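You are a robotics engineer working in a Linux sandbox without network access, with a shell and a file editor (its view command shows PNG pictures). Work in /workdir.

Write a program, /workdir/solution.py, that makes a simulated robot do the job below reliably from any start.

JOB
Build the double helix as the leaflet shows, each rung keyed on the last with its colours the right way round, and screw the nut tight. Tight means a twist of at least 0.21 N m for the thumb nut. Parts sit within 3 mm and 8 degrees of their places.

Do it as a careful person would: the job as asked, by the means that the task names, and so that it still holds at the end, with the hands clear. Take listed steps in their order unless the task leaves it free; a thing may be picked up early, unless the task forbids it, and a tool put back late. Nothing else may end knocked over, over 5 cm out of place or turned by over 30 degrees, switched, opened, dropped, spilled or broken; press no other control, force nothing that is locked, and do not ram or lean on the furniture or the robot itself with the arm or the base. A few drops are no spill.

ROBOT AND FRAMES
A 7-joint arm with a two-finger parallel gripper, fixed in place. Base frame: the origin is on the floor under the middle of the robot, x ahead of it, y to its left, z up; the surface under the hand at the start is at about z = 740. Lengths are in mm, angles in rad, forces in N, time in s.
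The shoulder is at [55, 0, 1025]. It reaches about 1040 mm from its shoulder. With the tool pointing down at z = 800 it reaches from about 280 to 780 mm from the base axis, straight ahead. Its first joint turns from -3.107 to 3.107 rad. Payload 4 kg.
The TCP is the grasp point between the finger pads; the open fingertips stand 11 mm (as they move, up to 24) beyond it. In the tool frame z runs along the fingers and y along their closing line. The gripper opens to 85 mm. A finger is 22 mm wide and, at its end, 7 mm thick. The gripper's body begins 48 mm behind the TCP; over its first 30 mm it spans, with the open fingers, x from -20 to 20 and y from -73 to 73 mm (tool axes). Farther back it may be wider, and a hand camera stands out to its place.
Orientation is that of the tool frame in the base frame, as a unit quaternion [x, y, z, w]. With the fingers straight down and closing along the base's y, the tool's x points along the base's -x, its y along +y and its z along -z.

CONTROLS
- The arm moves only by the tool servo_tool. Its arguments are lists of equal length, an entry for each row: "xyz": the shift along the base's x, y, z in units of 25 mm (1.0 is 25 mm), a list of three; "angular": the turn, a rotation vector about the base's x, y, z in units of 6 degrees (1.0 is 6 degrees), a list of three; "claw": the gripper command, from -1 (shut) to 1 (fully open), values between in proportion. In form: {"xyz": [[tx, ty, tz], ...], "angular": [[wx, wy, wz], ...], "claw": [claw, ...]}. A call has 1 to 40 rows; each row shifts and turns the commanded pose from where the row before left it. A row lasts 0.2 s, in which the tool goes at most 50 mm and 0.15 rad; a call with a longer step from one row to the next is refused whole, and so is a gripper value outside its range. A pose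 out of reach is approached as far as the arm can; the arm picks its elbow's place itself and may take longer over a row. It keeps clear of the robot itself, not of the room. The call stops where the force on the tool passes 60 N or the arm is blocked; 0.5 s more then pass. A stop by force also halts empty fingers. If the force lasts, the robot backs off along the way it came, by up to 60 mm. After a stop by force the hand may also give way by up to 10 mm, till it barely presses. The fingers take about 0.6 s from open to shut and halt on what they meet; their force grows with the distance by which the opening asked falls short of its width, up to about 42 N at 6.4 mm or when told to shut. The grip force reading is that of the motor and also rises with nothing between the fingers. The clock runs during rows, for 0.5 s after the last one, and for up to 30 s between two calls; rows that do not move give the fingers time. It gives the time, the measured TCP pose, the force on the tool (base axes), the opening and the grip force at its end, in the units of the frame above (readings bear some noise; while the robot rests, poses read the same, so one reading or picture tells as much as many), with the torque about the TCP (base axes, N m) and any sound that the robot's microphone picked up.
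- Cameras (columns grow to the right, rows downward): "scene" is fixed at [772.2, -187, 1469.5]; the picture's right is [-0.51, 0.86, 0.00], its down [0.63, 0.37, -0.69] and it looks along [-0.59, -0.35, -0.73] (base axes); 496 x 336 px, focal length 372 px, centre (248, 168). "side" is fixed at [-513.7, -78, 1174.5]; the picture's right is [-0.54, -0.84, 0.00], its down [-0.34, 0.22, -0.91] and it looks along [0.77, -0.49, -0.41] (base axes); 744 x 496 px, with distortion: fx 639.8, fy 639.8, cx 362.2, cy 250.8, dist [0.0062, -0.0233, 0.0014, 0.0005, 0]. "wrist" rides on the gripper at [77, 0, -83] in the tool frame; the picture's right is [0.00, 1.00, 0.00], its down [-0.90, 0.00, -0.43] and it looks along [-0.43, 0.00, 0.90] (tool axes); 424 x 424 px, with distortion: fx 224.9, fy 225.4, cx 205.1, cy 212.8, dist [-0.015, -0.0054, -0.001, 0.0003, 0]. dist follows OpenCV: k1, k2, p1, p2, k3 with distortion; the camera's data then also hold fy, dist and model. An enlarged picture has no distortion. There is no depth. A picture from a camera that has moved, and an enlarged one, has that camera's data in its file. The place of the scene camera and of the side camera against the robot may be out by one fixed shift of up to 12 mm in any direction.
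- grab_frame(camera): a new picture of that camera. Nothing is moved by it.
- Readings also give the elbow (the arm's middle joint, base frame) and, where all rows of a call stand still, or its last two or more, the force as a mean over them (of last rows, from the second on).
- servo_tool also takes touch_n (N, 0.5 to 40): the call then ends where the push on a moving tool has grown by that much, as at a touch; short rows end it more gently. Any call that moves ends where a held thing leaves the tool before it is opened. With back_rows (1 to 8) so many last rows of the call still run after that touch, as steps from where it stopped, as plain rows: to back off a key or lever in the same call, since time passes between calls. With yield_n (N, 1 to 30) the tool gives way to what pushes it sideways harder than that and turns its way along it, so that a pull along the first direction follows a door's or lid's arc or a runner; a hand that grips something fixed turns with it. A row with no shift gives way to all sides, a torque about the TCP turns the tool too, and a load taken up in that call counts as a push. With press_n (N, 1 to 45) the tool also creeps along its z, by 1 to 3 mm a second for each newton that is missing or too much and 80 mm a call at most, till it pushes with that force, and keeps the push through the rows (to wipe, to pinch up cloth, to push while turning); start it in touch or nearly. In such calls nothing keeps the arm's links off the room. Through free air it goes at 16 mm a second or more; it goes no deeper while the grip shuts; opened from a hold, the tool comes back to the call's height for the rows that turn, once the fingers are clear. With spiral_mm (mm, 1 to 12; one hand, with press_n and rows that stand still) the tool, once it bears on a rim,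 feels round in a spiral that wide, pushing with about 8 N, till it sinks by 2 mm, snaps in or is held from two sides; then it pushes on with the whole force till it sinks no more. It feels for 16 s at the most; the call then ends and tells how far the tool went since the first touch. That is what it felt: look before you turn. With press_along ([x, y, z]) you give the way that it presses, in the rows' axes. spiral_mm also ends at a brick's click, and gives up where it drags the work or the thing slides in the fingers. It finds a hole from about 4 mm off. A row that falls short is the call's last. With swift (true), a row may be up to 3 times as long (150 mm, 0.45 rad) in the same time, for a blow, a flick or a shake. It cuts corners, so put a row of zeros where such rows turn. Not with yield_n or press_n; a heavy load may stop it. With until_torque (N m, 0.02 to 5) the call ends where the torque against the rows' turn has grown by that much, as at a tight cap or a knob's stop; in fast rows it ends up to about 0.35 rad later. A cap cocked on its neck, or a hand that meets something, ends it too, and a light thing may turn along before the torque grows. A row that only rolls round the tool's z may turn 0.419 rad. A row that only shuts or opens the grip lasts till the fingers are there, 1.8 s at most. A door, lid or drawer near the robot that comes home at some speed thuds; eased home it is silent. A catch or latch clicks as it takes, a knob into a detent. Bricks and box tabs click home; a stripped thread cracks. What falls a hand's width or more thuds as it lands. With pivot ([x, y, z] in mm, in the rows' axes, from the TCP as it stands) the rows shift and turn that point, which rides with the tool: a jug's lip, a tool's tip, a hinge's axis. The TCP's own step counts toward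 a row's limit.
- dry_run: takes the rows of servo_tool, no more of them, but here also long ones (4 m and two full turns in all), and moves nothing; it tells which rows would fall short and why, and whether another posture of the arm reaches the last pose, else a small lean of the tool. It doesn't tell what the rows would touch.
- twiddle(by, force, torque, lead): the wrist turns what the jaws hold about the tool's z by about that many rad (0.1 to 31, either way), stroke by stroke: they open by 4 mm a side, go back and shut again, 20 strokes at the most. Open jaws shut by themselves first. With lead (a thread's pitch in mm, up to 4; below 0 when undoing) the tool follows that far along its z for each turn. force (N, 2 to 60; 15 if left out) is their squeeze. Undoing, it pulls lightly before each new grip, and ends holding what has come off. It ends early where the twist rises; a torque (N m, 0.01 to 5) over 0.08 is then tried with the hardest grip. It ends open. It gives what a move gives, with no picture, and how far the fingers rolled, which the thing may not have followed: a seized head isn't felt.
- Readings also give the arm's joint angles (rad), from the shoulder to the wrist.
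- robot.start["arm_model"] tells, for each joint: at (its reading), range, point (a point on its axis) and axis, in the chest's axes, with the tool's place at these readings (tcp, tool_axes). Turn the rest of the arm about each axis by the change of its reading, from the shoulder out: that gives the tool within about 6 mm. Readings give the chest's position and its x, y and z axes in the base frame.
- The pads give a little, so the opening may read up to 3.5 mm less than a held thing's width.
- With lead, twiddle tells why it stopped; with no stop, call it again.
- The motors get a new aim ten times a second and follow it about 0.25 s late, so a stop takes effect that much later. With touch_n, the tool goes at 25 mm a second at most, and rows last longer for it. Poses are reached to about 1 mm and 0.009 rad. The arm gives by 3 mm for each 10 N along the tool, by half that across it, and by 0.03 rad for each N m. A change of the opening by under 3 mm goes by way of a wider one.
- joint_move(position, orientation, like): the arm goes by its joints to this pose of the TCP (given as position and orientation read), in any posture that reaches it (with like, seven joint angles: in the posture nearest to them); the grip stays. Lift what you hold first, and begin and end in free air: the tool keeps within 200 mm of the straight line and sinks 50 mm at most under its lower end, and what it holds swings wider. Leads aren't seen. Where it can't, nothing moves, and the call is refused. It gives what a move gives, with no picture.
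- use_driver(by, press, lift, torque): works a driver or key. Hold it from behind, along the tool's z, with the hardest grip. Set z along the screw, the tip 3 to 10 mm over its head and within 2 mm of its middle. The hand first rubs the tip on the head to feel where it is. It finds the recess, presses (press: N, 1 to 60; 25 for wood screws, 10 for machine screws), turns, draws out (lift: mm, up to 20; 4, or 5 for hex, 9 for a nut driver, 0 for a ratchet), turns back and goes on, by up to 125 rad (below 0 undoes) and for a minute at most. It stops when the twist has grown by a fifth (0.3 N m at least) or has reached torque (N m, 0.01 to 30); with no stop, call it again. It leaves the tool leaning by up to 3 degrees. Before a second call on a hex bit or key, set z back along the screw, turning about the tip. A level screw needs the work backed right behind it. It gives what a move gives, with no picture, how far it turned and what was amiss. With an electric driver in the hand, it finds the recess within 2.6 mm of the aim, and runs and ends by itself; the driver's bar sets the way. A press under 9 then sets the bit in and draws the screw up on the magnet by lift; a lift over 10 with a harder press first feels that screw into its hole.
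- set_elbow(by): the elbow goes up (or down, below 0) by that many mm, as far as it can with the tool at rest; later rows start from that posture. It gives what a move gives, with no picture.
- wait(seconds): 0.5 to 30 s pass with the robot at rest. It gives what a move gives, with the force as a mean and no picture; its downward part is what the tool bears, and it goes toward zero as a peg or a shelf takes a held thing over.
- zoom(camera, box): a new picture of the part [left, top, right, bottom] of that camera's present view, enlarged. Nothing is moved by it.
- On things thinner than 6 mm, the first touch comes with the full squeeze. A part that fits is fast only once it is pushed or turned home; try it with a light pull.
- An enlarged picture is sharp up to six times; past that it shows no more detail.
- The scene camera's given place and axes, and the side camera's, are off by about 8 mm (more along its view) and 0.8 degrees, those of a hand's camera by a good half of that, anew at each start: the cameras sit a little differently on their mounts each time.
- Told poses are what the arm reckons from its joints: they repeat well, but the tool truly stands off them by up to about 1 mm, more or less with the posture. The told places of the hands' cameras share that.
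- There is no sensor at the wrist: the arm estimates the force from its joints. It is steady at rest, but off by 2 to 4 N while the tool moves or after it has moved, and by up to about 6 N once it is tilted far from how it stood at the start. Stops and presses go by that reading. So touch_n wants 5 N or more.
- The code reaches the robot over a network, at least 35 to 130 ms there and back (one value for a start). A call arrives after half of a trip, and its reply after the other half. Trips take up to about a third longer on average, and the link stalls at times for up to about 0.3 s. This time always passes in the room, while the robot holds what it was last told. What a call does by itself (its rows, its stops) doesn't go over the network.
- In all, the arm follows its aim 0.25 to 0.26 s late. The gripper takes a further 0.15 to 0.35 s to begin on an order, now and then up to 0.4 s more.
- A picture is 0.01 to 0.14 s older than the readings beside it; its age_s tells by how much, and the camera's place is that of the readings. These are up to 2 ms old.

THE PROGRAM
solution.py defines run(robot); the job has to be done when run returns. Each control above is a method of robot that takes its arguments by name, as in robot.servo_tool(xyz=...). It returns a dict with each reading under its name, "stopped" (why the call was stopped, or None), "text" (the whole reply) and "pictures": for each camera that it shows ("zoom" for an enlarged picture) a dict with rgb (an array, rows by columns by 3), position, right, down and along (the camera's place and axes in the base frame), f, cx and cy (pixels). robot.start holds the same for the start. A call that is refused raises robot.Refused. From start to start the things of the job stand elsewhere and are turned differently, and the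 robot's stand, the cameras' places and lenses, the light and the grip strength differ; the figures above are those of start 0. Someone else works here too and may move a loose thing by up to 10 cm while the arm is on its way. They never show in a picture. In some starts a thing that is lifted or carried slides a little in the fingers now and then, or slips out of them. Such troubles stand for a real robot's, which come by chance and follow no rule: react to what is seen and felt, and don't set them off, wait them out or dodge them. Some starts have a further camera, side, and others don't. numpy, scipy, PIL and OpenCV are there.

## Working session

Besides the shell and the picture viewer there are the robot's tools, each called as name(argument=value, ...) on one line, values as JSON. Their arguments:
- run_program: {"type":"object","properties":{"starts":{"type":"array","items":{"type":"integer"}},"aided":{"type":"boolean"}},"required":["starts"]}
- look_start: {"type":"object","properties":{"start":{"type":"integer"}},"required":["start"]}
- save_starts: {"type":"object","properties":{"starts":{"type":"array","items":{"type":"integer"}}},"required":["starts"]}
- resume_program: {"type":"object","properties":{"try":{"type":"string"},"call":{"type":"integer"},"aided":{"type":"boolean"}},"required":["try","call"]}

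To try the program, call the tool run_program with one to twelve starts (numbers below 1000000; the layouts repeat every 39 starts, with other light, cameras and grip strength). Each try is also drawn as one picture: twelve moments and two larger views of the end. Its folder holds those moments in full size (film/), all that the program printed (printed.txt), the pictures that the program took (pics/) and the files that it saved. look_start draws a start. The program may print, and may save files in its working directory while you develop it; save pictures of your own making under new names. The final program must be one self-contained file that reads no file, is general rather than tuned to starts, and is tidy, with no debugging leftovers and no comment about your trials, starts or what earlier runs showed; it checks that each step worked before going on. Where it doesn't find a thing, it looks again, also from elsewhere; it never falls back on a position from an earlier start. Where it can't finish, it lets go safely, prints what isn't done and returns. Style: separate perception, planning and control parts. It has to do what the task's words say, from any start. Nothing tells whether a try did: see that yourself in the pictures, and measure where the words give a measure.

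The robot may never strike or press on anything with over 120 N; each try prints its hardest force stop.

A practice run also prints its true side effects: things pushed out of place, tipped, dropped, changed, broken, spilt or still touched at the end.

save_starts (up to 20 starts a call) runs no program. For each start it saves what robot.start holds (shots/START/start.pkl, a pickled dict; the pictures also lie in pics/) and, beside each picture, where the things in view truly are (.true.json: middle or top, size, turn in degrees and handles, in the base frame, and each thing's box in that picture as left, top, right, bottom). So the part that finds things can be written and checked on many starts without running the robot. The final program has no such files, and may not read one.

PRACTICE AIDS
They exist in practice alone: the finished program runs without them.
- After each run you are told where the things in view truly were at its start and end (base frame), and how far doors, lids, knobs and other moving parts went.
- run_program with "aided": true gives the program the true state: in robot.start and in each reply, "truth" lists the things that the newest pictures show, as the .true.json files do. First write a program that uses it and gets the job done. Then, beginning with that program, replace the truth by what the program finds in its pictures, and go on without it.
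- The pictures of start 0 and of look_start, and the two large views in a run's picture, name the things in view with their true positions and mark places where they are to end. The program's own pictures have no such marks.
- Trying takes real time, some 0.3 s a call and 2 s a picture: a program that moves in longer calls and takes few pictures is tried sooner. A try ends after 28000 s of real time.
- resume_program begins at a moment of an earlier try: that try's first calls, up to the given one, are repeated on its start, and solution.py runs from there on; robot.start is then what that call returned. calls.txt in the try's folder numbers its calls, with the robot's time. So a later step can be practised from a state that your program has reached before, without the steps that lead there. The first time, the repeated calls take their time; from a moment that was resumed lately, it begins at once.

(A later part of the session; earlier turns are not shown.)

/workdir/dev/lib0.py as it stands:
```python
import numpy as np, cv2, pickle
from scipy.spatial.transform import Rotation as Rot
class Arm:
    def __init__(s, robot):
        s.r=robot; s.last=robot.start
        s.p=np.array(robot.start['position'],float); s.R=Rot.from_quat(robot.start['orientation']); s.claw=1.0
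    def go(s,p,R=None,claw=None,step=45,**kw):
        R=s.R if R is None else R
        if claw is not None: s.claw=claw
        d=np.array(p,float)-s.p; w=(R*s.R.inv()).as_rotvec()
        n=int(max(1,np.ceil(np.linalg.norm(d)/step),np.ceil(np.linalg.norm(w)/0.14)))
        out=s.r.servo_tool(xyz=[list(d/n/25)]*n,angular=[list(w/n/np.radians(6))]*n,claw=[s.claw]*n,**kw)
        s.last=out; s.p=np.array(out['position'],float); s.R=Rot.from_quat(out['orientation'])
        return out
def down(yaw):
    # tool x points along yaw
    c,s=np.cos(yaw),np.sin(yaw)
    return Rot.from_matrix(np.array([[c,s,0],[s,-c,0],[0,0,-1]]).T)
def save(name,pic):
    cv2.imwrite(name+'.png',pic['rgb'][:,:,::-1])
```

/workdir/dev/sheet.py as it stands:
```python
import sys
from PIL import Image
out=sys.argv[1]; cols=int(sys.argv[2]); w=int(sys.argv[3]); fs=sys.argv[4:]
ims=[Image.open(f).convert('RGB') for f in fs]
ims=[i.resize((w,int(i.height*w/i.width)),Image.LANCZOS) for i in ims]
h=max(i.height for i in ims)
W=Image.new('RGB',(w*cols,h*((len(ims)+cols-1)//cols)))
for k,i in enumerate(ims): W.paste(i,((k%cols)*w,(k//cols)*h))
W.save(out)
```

View /workdir/dev/leaf0.png

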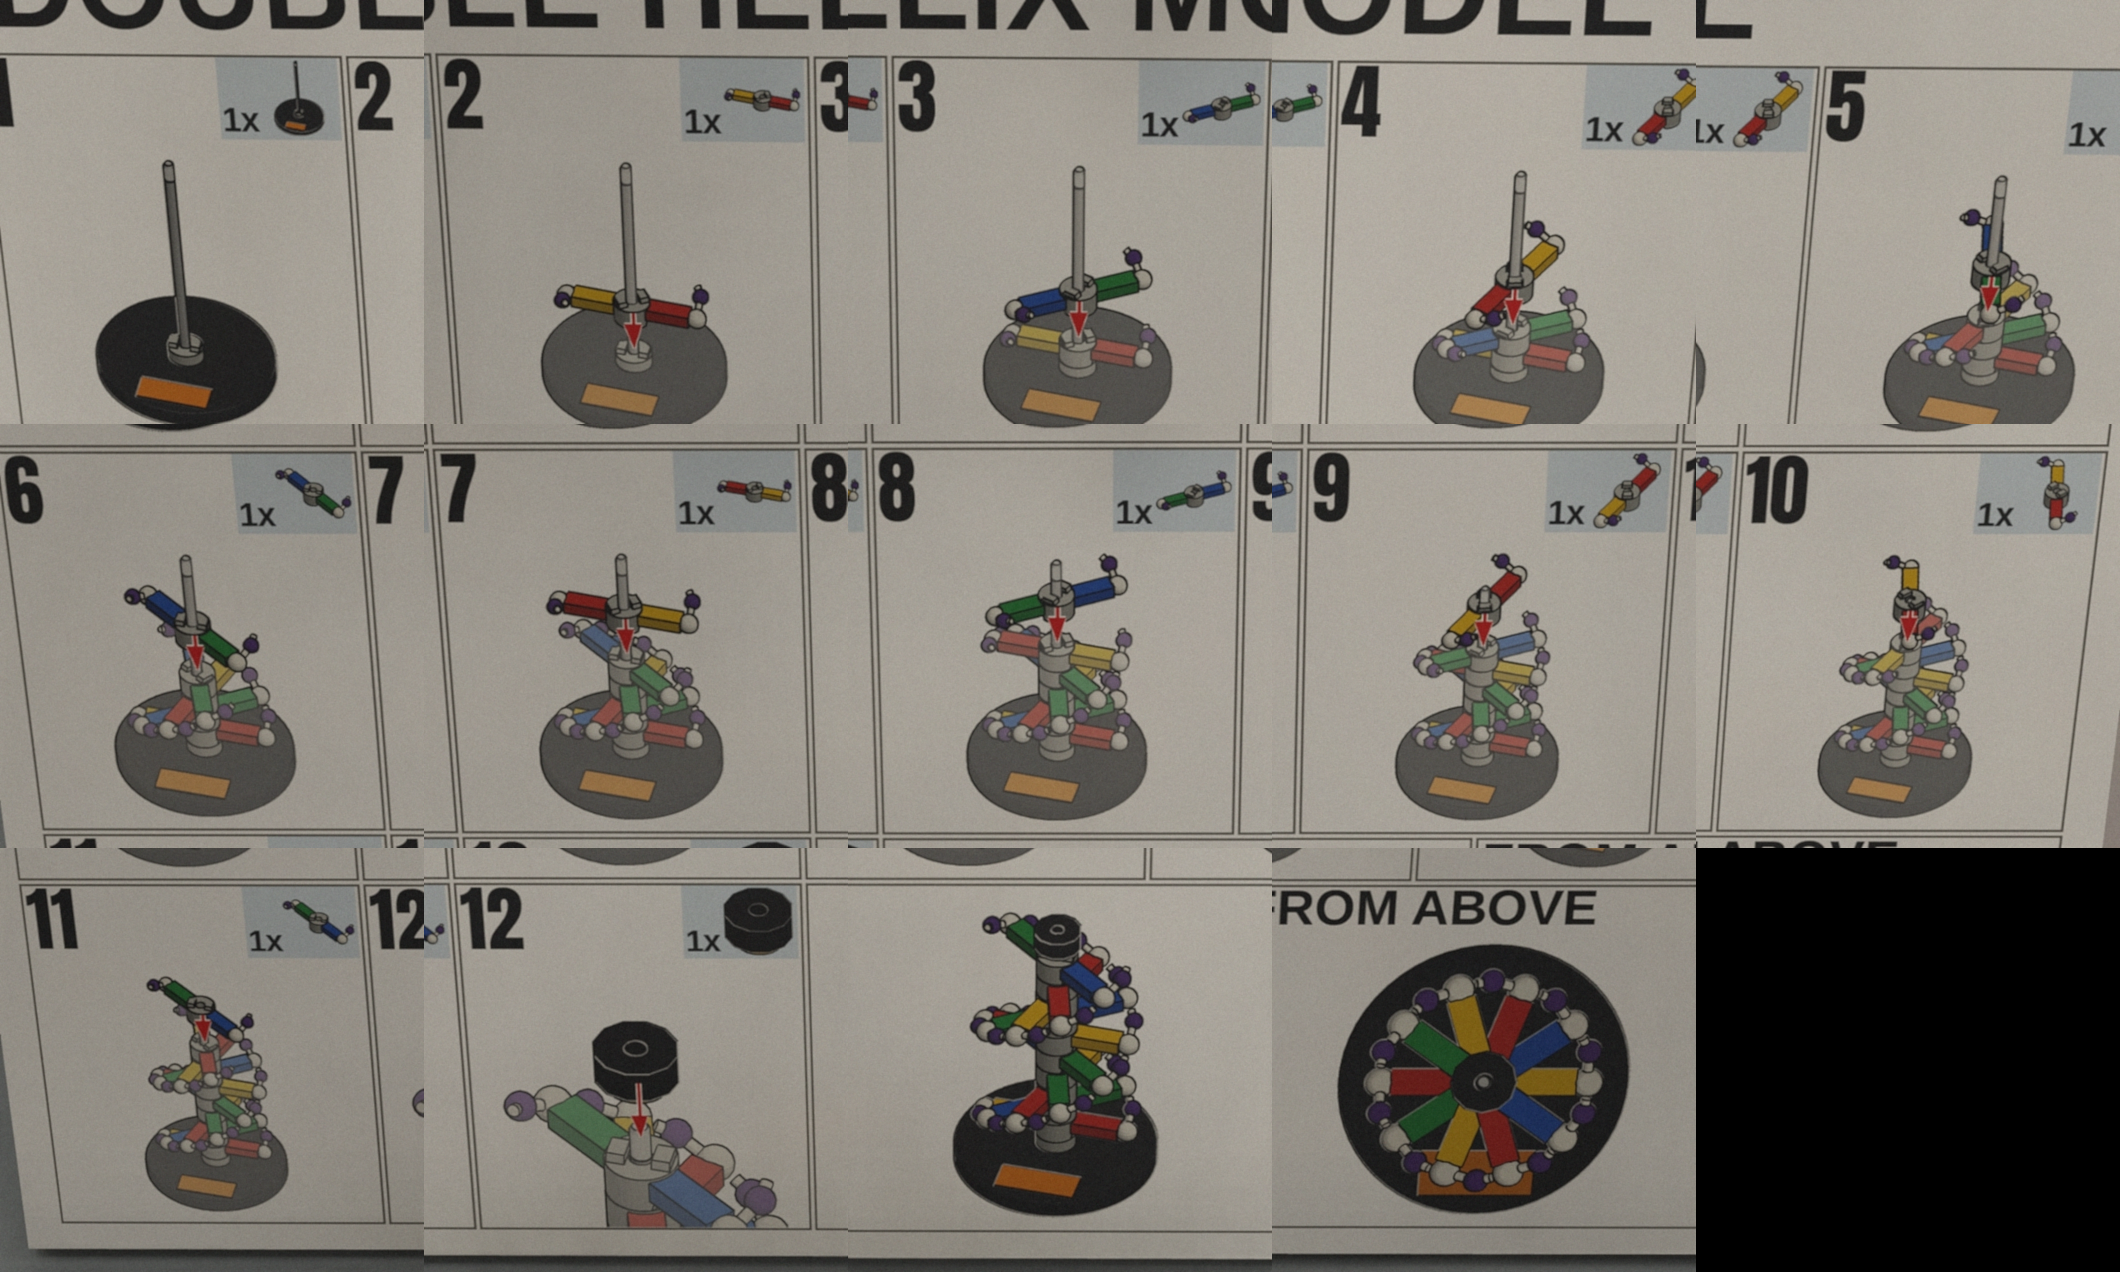

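```bash
cd /workdir; cat dev/lib0.py > solution.py; cat >> solution.py <<'EOF'
def proj(pic,P):
    d=np.array(P)-pic['position']; z=d@pic['along']
    return np.array([pic['cx']+pic['f']*(d@pic['right'])/z, pic['cy']+pic['f']*(d@pic['down'])/z]),z
CAM=np.array([77,0,-83.]); ALONG=np.array([-0.4306,0,0.9026])
def lean(yaw,t):
    # tool x along yaw; t>0 leans the body toward +x (camera side goes down)
    return down(yaw)*Rot.from_rotvec([0,-t,0])
def wristpic(a):
    R=a.R
    return dict(position=a.p+R.apply(CAM),along=R.apply(ALONG),right=R.apply([0,1,0]),down=R.apply([-0.9026,0,-0.4306]),f=224.9,cx=205.1,cy=212.8)
def zoom_at(a,P,rad,cam='wrist'):
    pic=wristpic(a) if cam=='wrist' else a.r.start['pictures'][cam]
    uv,z=proj(pic,P); h=rad*pic['f']/z
    return a.r.zoom(camera=cam,box=[uv[0]-h,uv[1]-h,uv[0]+h,uv[1]+h])
def run(robot):
    a=Arm(robot)
    P=np.array([18,-367,750.])
    for yaw,t,dist,ang in ((180,-25,170,0),(180,0,150,25),(120,17,160,45),(210,17,160,45),(210,30,170,65),(120,30,190,65)):
        R=lean(np.radians(yaw),np.radians(t))
        n=np.array([np.cos(np.radians(yaw)),np.sin(np.radians(yaw)),0])
        c=P+dist*(n*np.sin(np.radians(ang))+np.array([0,0,np.cos(np.radians(ang))]))
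        p=c-R.apply(CAM)
        if p[2]<800: p[2]=800
        o=a.go(p,R); print(p,o['position'],o['stopped'],o['joint angles'])
        zoom_at(a,P,65); zoom_at(a,P,25)
    a.go([18,-367,900],lean(np.radians(-32-90+360),0))
    zoom_at(a,[18,-367,990],130,'side')
    zoom_at(a,[18,-367,990],130,'scene')
    a.go([18,-367,900],lean(np.radians(-32+180),0),claw=-0.6)
    zoom_at(a,[18,-367,990],130,'side')
    zoom_at(a,[18,-367,990],130,'scene')
    zoom_at(a,[178,-559,940],30,'side')
    zoom_at(a,[375,-681,750],30,'side')
    zoom_at(a,[375,-681,750],30,'scene')
EOF
```

```text
(no output)
```

run_program(starts=[0], aided=true)

```text
start 0: the program ran to its end; ended at 21 s after 27 calls; force stops 0; side effects: none; picture: runs/004_start0/film.png
truly, at the start (base frame, mm): helix stand middle [178.0, -559.0, 847.0], turned -75.0 degrees; red and yellow rung middle [282.0, -351.0, 752.0], turned 82.0 degrees; green and blue rung middle [-152.0, -507.0, 752.0], turned -149.0 degrees; red and yellow rung middle [23.0, -546.0, 753.0], turned -89.0 degrees; green and blue rung middle [550.0, -512.0, 753.0], turned -75.0 degrees; green and blue rung middle [176.0, -363.0, 753.0], turned -20.0 degrees; red and yellow rung middle [311.0, -576.0, 753.0], turned 95.0 degrees; green and blue rung middle [18.0, -367.0, 753.0], turned 120.0 degrees; red and yellow rung middle [-46.0, -586.0, 753.0], turned -98.0 degrees; red and yellow rung middle [402.0, -553.0, 753.0], turned -86.0 degrees; green and blue rung middle [417.0, -370.0, 753.0], turned -81.0 degrees; thumb nut middle [375.0, -681.0, 749.0], turned 58.0 degrees; helix leaflet middle [68.0, -816.0, 873.0], turned 166.0 degrees
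truly, at the end (base frame, mm): helix stand middle [178.0, -559.0, 847.0], turned -75.0 degrees; red and yellow rung middle [282.0, -351.0, 752.0], turned 82.0 degrees; green and blue rung middle [-152.0, -507.0, 752.0], turned -149.0 degrees; red and yellow rung middle [23.0, -546.0, 753.0], turned -89.0 degrees; green and blue rung middle [550.0, -512.0, 753.0], turned -75.0 degrees; green and blue rung middle [176.0, -363.0, 753.0], turned -20.0 degrees; red and yellow rung middle [311.0, -576.0, 753.0], turned 95.0 degrees; green and blue rung middle [18.0, -367.0, 753.0], turned 120.0 degrees; red and yellow rung middle [-46.0, -586.0, 753.0], turned -98.0 degrees; red and yellow rung middle [402.0, -553.0, 753.0], turned -86.0 degrees; green and blue rung middle [417.0, -370.0, 753.0], turned -81.0 degrees; thumb nut middle [375.0, -681.0, 749.0], turned 58.0 degrees
[  52.70838388 -367.          812.23484752] [51.9, -366.6, 812.2] None [-1.094, 0.607, 0.22, 2.059, 0.478, 0.668, -2.26]
[  31.60726074 -367.          802.94616806] [32.2, -367.0, 803.0] None [-1.759, 0.546, -0.157, 2.086, 0.178, 0.527, -1.676]
[  10.38261636 -353.80630451  806.27641151] [10.7, -354.4, 805.8] None [-2.164, 0.503, -0.337, 2.335, -0.447, 0.138, -1.871]
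[   4.80630451 -374.61738364  806.27641151] [4.9, -374.4, 806.4] None [-2.278, 0.756, -0.6, 1.848, 0.232, 0.852, -1.011]
[ -21.74049217 -389.94418385  800.        ] [-22.4, -389.8, 800.1] None [-2.375, 0.951, -0.642, 1.585, 0.175, 1.136, -0.86]
[ -14.00726172 -311.56179648  800.        ] [-13.5, -312.4, 799.7] None [-2.904, 0.785, -0.897, 2.525, -0.588, -0.185, -1.367]
```

```bash
cd /workdir; F=($(ls runs/004_start0/pics/*zoom.png)); echo ${F[@]}; python3 dev/sheet.py dev/a.png 4 424 ${F[@]:0:12}; python3 dev/sheet.py dev/b.png 3 600 ${F[@]:12:7}
```

```text
runs/004_start0/pics/002_zoom.png runs/004_start0/pics/003_zoom.png runs/004_start0/pics/005_zoom.png runs/004_start0/pics/006_zoom.png runs/004_start0/pics/009_zoom.png runs/004_start0/pics/010_zoom.png runs/004_start0/pics/012_zoom.png runs/004_start0/pics/013_zoom.png runs/004_start0/pics/015_zoom.png runs/004_start0/pics/016_zoom.png runs/004_start0/pics/019_zoom.png runs/004_start0/pics/020_zoom.png runs/004_start0/pics/022_zoom.png runs/004_start0/pics/023_zoom.png runs/004_start0/pics/026_zoom.png runs/004_start0/pics/027_zoom.png runs/004_start0/pics/028_zoom.png runs/004_start0/pics/029_zoom.png runs/004_start0/pics/030_zoom.png
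```

View /workdir/dev/a.png

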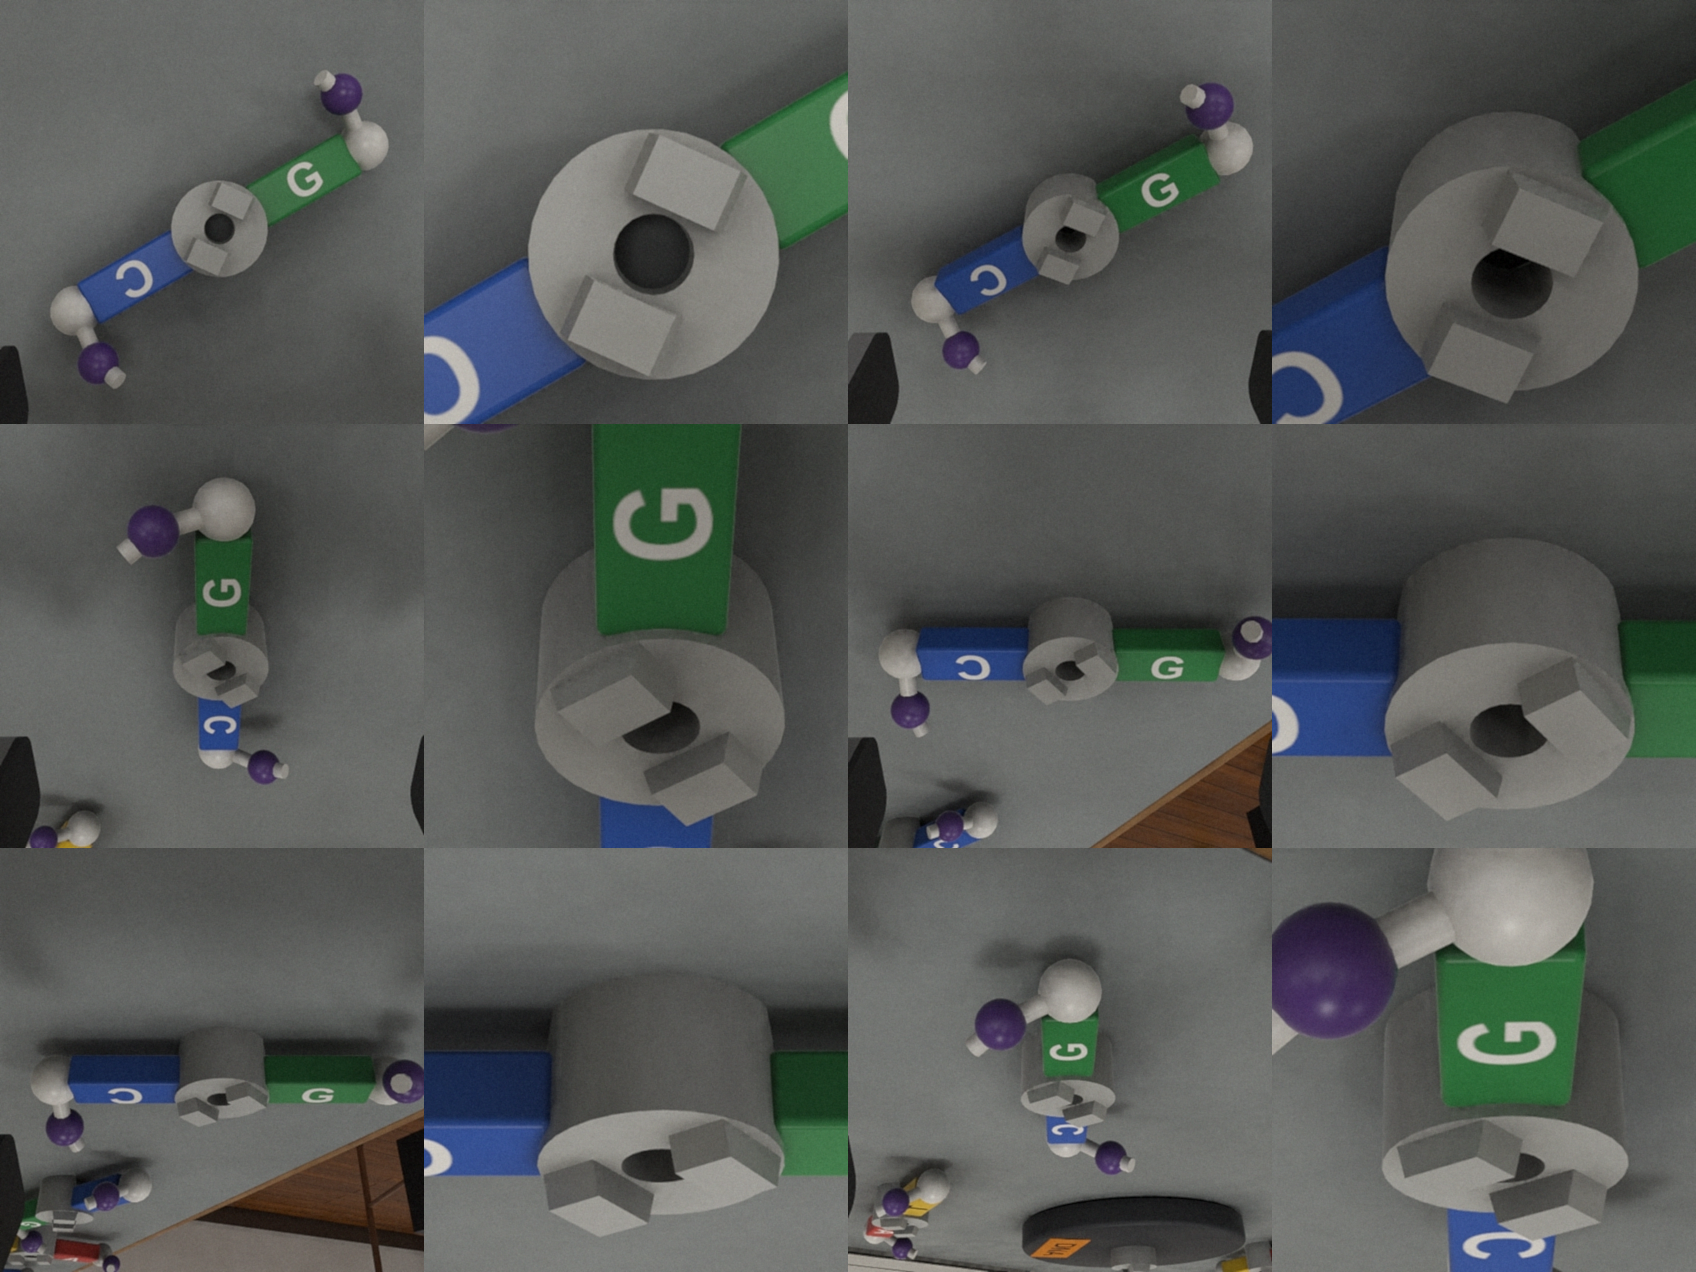

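View /workdir/dev/b.png

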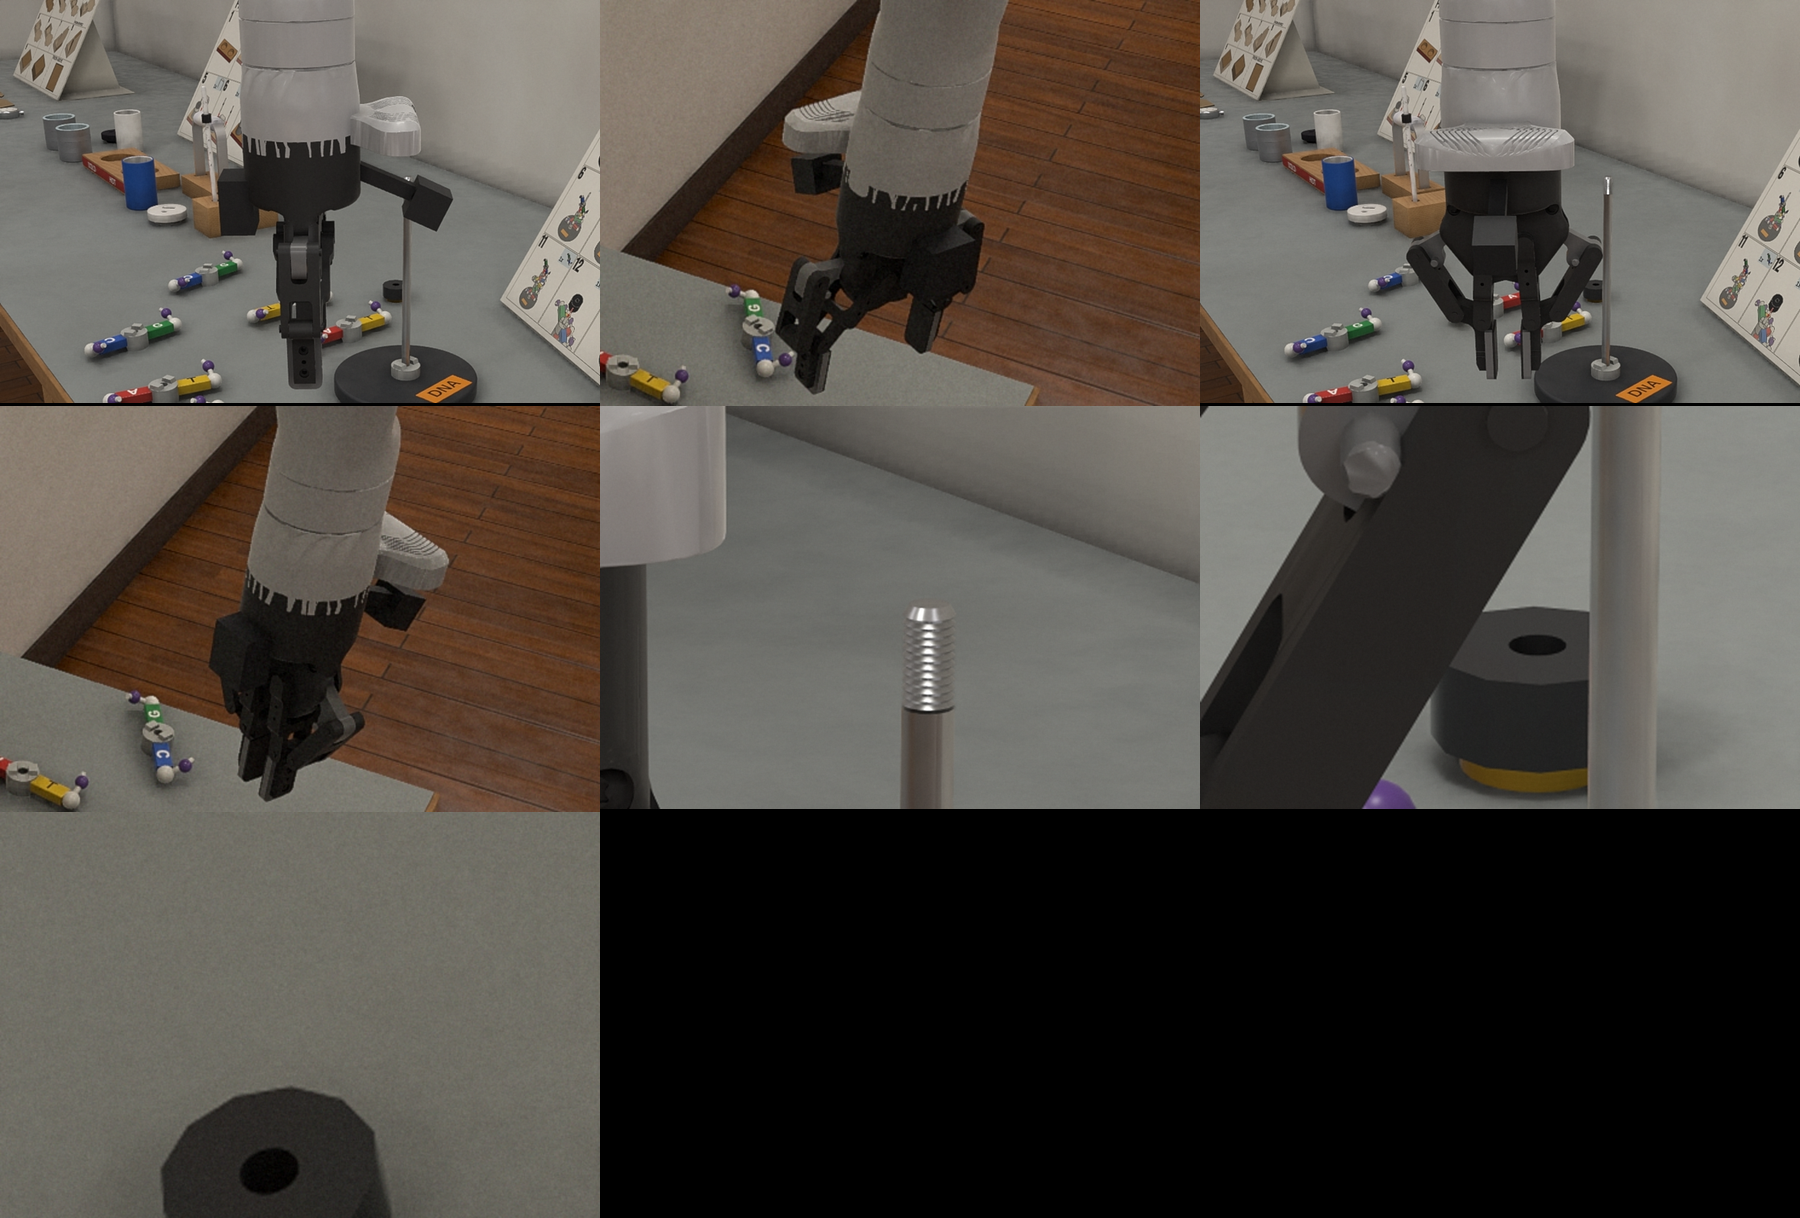

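```bash
cd /workdir; cat > dev/util.py <<'EOF'
import json, cv2, numpy as np
def load(path):
    path=path.replace('.png','')
    d=json.load(open(path+'.json'))
    for k in ('position','right','down','along'): d[k]=np.array(d[k],float)
    d['rgb']=cv2.imread(path+'.png')[:,:,::-1].copy()
    return d
def proj(pic,P):
    d=np.asarray(P,float)-pic['position']; z=d@pic['along']
    return np.stack([pic['cx']+pic['f']*(d@pic['right'])/z, pic['cy']+pic['f']*(d@pic['down'])/z],-1)
EOF
python3 - <<'EOF'
import sys; sys.path.insert(0,'dev')
from util import *
from lib0 import down
outs=[]
for f,yaw,ax in (('022',238,0),('026',148,1)):
    p=load(f'runs/004_start0/pics/{f}_zoom')
    R=down(np.radians(yaw)).as_matrix(); T=np.array([18,-367,900.])
    S=2.2
    im=cv2.resize(p['rgb'][:,:,::-1],None,fx=S,fy=S,interpolation=cv2.INTER_CUBIC)
    im=(255*(im/255.)**0.6).astype(np.uint8)
    def P(a,z):
        v=np.zeros(3); v[ax]=a; v[2]=z
        return tuple(np.round(proj(p,T+R@v)*S).astype(int))
    for a in range(-100,101,20):
        cv2.line(im,P(a,-220),P(a,20),(0,255,255),1); cv2.putText(im,str(a),P(a,-200),0,0.5,(0,0,255),1)
    for z in range(-220,21,20):
        cv2.line(im,P(-100,z),P(100,z),(0,255,255),1); cv2.putText(im,str(z),P(-90,z),0,0.5,(0,0,255),1)
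    outs.append(im[:,400:1300])
cv2.imwrite('dev/a.png',np.hstack(outs))
EOF
```

```text
(no output)
```

View /workdir/dev/a.png

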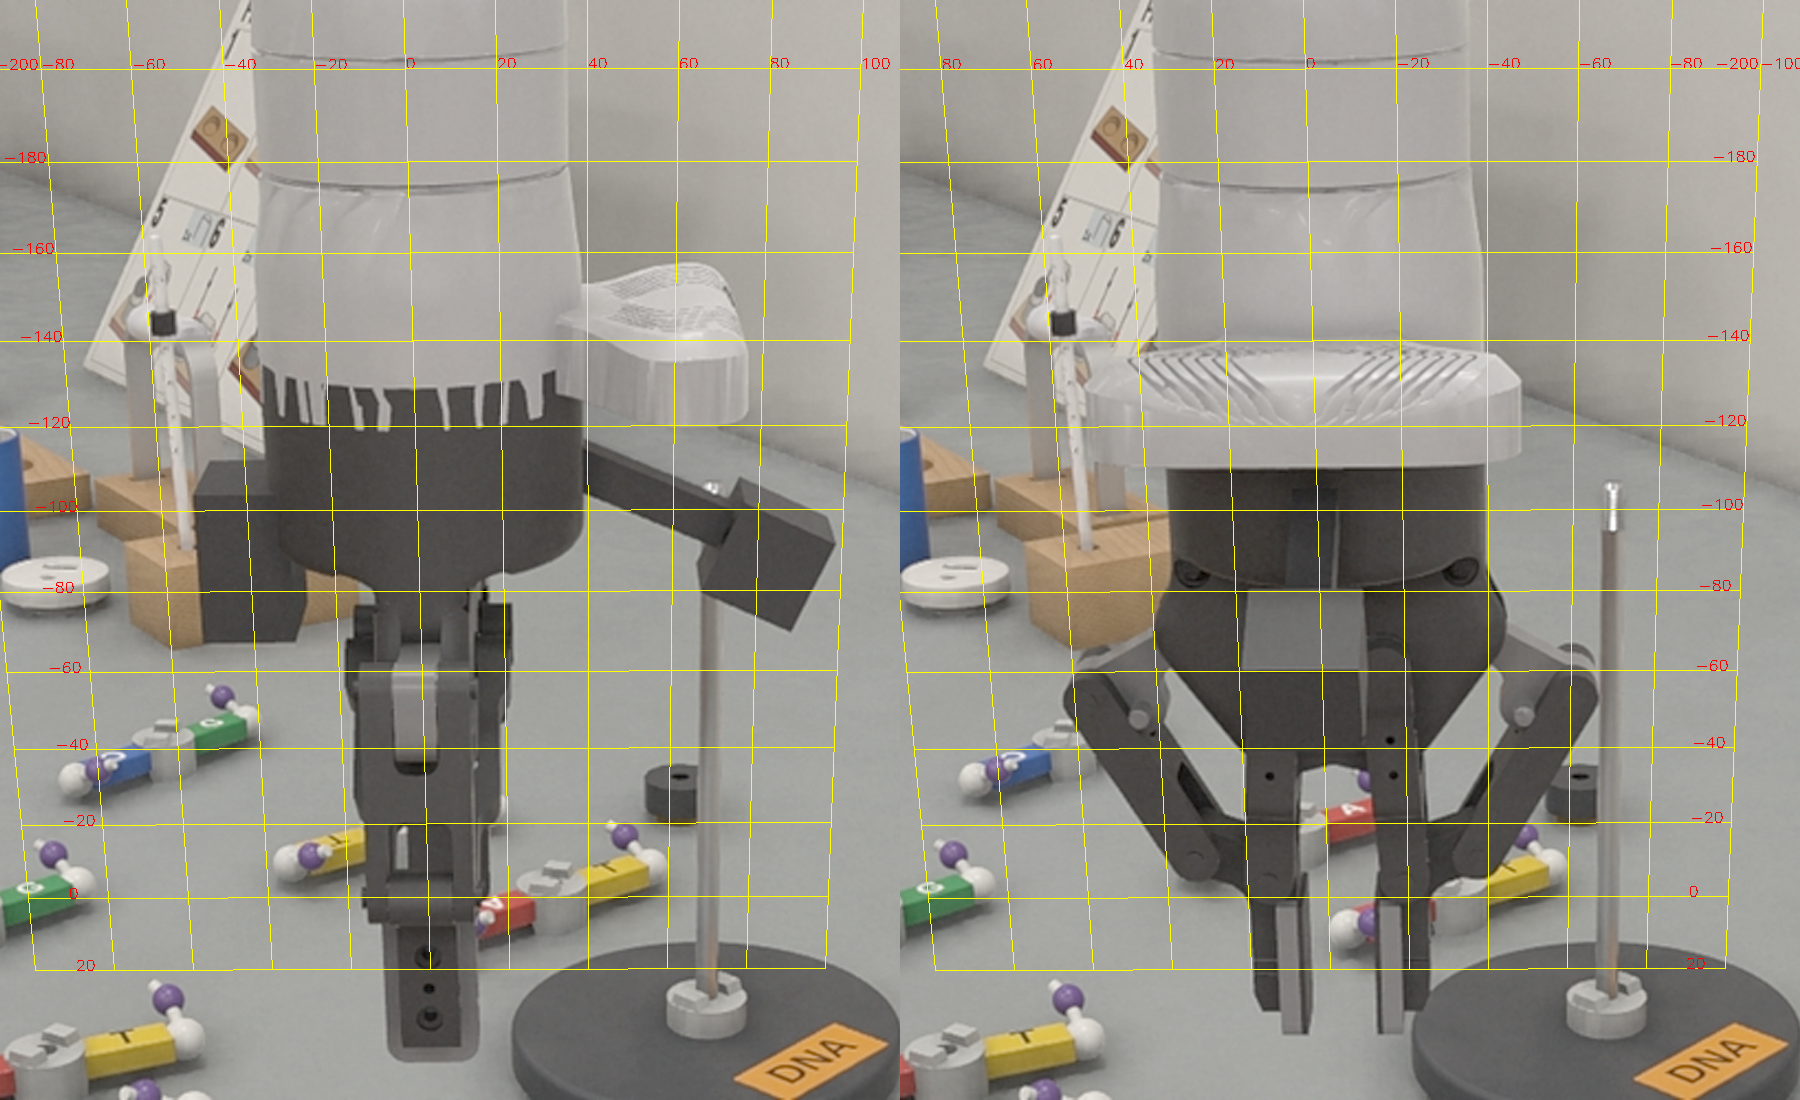

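```bash
cd /workdir; python3 -c "
import pickle, json, numpy as np
np.set_printoptions(suppress=True,precision=1,linewidth=200)
for i in range(20):
    s=pickle.load(open(f'shots/{i}/start.pkl','rb'))
    m=s['arm_model']; sh=np.array(s['chest position'])+np.array(s['chest axes']).T@np.array(m['point'][1])
    T={}
    for c in s['pictures']:
        for t in json.load(open(f'shots/{i}/pics/000_{c}.true.json'))['things']:
            T[(t['name'],tuple(t['centre']))]=t
    d=lambda n:sorted(int(np.linalg.norm(np.array(t['centre'][:2])-[60,0])) for t in T.values() if n in t['name'])
    print(i,s['chest position'],m['point'][0],sh,'stand',d('stand'),'nut',d('nut'),'rungs',d('rung')[0],d('rung')[-3:],np.round(s['joint angles'],2), len(s['pictures']))
"; python3 - <<'EOF'
import sys; sys.path.insert(0,'/workdir/dev')
import json,cv2,numpy as np
W=np.zeros((4*330,5*400,3),np.uint8)
for i in range(20):
    im=cv2.imread(f'/workdir/shots/{i}/pics/000_side.png')
    W[(i//5)*330:(i//5)*330+266,(i%5)*400:(i%5)*400+400]=cv2.resize(im,(400,266),interpolation=cv2.INTER_AREA)
cv2.imwrite('/workdir/dev/a.png',W)
EOF
```

```text
0 [-0.0, 0.1, 1024.9] [60.0, 0.0, -128.4] [  54.6    0.4 1024.9] stand [571] nut [750] rungs 369 [628, 650, 708] [-1.6  0.4  0.   1.6 -0.   1.2 -1.5] 3
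1 [-0.0, -0.0, 1024.7] [60.0, 0.0, -128.4] [  56.    -3.6 1024.7] stand [396] nut [578] rungs 399 [576, 581, 584] [-0.8  0.3  0.   1.5 -0.   1.4 -2.3] 3
2 [0.1, 0.1, 1024.8] [60.0, 0.0, -128.4] [  54.8   -0.9 1024.8] stand [657] nut [821] rungs 487 [680, 684, 731] [-1.4  0.3  0.   1.5 -0.   1.3 -1.7] 3
3 [-0.1, 0.0, 1024.7] [60.0, 0.0, -128.4] [  54.5    0.3 1024.7] stand [463] nut [694] rungs 449 [670, 675, 705] [-1.6  0.1  0.   1.5 -0.   1.5 -1.5] 3
4 [-0.1, 0.0, 1024.7] [60.0, 0.0, -128.4] [  58.    -5.  1024.7] stand [631] nut [715] rungs 444 [617, 680, 686] [-0.4  0.6 -1.   1.4  0.5  1.4  2.5] 3
5 [0.0, 0.1, 1024.9] [60.0, 0.0, -128.4] [  57.1   -4.4 1024.9] stand [470] nut [595] rungs 283 [538, 549, 606] [-0.6  0.2  0.2  1.4 -0.1  1.5 -2.4] 3
6 [-0.1, 0.0, 1024.7] [60.0, 0.0, -128.4] [  57.1   -4.6 1024.7] stand [571] nut [701] rungs 365 [576, 596, 696] [-0.6  0.5  0.3  1.2 -0.1  1.5 -2.3] 3
7 [0.1, -0.1, 1024.7] [60.0, 0.0, -128.4] [  55.    -1.7 1024.7] stand [547] nut [771] rungs 430 [661, 672, 727] [-1.3  0.3  0.   1.5 -0.   1.3 -1.9] 3
8 [-0.0, 0.0, 1024.9] [60.0, 0.0, -128.4] [  54.7   -0.8 1024.9] stand [589] nut [770] rungs 422 [640, 700, 774] [-1.4  0.3  0.   1.5 -0.   1.3 -1.7] 3
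9 [0.1, 0.0, 1024.8] [60.0, 0.0, -128.4] [  59.9   -5.4 1024.8] stand [534] nut [584] rungs 382 [614, 624, 633] [-0.   0.5  0.6  1.4 -0.3  1.4 -2.5] 3
10 [0.0, -0.1, 1024.8] [60.0, 0.0, -128.4] [  56.2   -3.9 1024.8] stand [590] nut [762] rungs 423 [698, 715, 716] [-0.8  0.8 -1.7  1.6  0.8  1.7  2.3] 3
11 [0.1, -0.1, 1024.9] [60.0, 0.0, -128.4] [  55.3   -2.4 1024.9] stand [533] nut [805] rungs 539 [712, 716, 812] [-1.1  0.3  0.   1.6 -0.   1.2 -2. ] 3
12 [0.0, -0.0, 1024.7] [60.0, 0.0, -128.4] [  54.8    1.5 1024.7] stand [604] nut [708] rungs 433 [652, 655, 672] [-1.9  0.4  0.   1.5 -0.   1.2 -1.3] 3
13 [-0.0, 0.0, 1024.8] [60.0, 0.0, -128.4] [  54.9    1.6 1024.8] stand [383] nut [624] rungs 402 [626, 628, 640] [-1.9  0.2  0.   1.6 -0.   1.4 -1.2] 3
14 [-0.0, 0.1, 1024.8] [60.0, 0.0, -128.4] [  56.2    3.9 1024.8] stand [517] nut [566] rungs 333 [563, 569, 603] [-2.4 -0.7 -1.4  1.6 -0.7  1.6 -2.2] 3
15 [-0.0, 0.1, 1024.7] [60.0, 0.0, -128.4] [  57.4   -4.6 1024.7] stand [692] nut [710] rungs 461 [695, 696, 771] [-0.5  0.3  0.2  1.6 -0.1  1.2 -2.4] 3
16 [0.1, 0.2, 1024.8] [60.0, 0.0, -128.4] [  55.2    2.3 1024.8] stand [441] nut [760] rungs 421 [631, 643, 695] [-2.   0.3  0.   1.5 -0.   1.3 -1.1] 3
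17 [-0.1, -0.2, 1024.7] [60.0, 0.0, -128.4] [  55.9   -3.8 1024.7] stand [537] nut [765] rungs 454 [644, 660, 706] [-0.8  0.7 -1.6  1.5  0.7  1.7  2.5] 3
18 [-0.0, 0.1, 1024.8] [60.0, 0.0, -128.4] [  54.9    1.9 1024.8] stand [490] nut [791] rungs 385 [610, 616, 673] [-1.9  0.4  0.   1.5 -0.   1.2 -1.2] 3
19 [-0.2, -0.0, 1024.8] [60.0, 0.0, -128.4] [  54.9   -2.1 1024.8] stand [605] nut [749] rungs 508 [673, 707, 729] [-1.2  0.3  0.1  1.4 -0.   1.4 -1.9] 3
```

```bash
cd /workdir; python3 - <<'EOF'
import cv2,numpy as np
z=cv2.imread('runs/002_start0/pics/001_zoom.png')
src=np.float32([[390,10],[741,109],[490,487],[237,272]]); W,H=630,490
Hm=cv2.getPerspectiveTransform(src,np.float32([[0,0],[W,0],[W,H],[0,H]]))
T=cv2.warpPerspective(z,Hm,(W,H),flags=cv2.INTER_CUBIC)
s=cv2.AffineFeature_create(cv2.SIFT_create(),3)
k0,d0=cv2.SIFT_create().detectAndCompute(T,None)
out=[]
for i in range(20):
    best=None
    for cam in ('side','scene'):
        im=cv2.imread(f'shots/{i}/pics/000_{cam}.png')
        im=cv2.resize(im,None,fx=1.5,fy=1.5,interpolation=cv2.INTER_CUBIC)
        k,d=s.detectAndCompute(im,None)
        m=[a for a,b in cv2.BFMatcher().knnMatch(d,d0,k=2) if a.distance<0.7*b.distance]
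        if len(m)<8: continue
        Hh,inl=cv2.findHomography(np.float32([k[a.queryIdx].pt for a in m]),np.float32([k0[a.trainIdx].pt for a in m]),cv2.RANSAC,5)
        if Hh is not None and (best is None or inl.sum()>best[0]): best=(inl.sum(),cv2.warpPerspective(im,Hh,(W,H),flags=cv2.INTER_CUBIC))
    print(i,best[0],end='; ')
    b=best[1].astype(np.float32); b=b/np.median(b.reshape(-1,3),0)*200
    g=b.mean(2,keepdims=True); b=g+(b-g)*2.2
    out.append(cv2.resize(np.clip(b,0,255).astype(np.uint8)[55:],(500,345),interpolation=cv2.INTER_AREA))
cv2.imwrite('dev/a.png',np.vstack([np.hstack(out[r*4:r*4+4]) for r in range(5)]))
EOF
```

```text
0 292; 1 332; 2 196; 3 511; 4 235; 5 302; 6 179; 7 289; 8 209; 9 233; 10 563; 11 178; 12 523; 13 475; 14 250; 15 280; 16 259; 17 474; 18 222; 19 377; 
```

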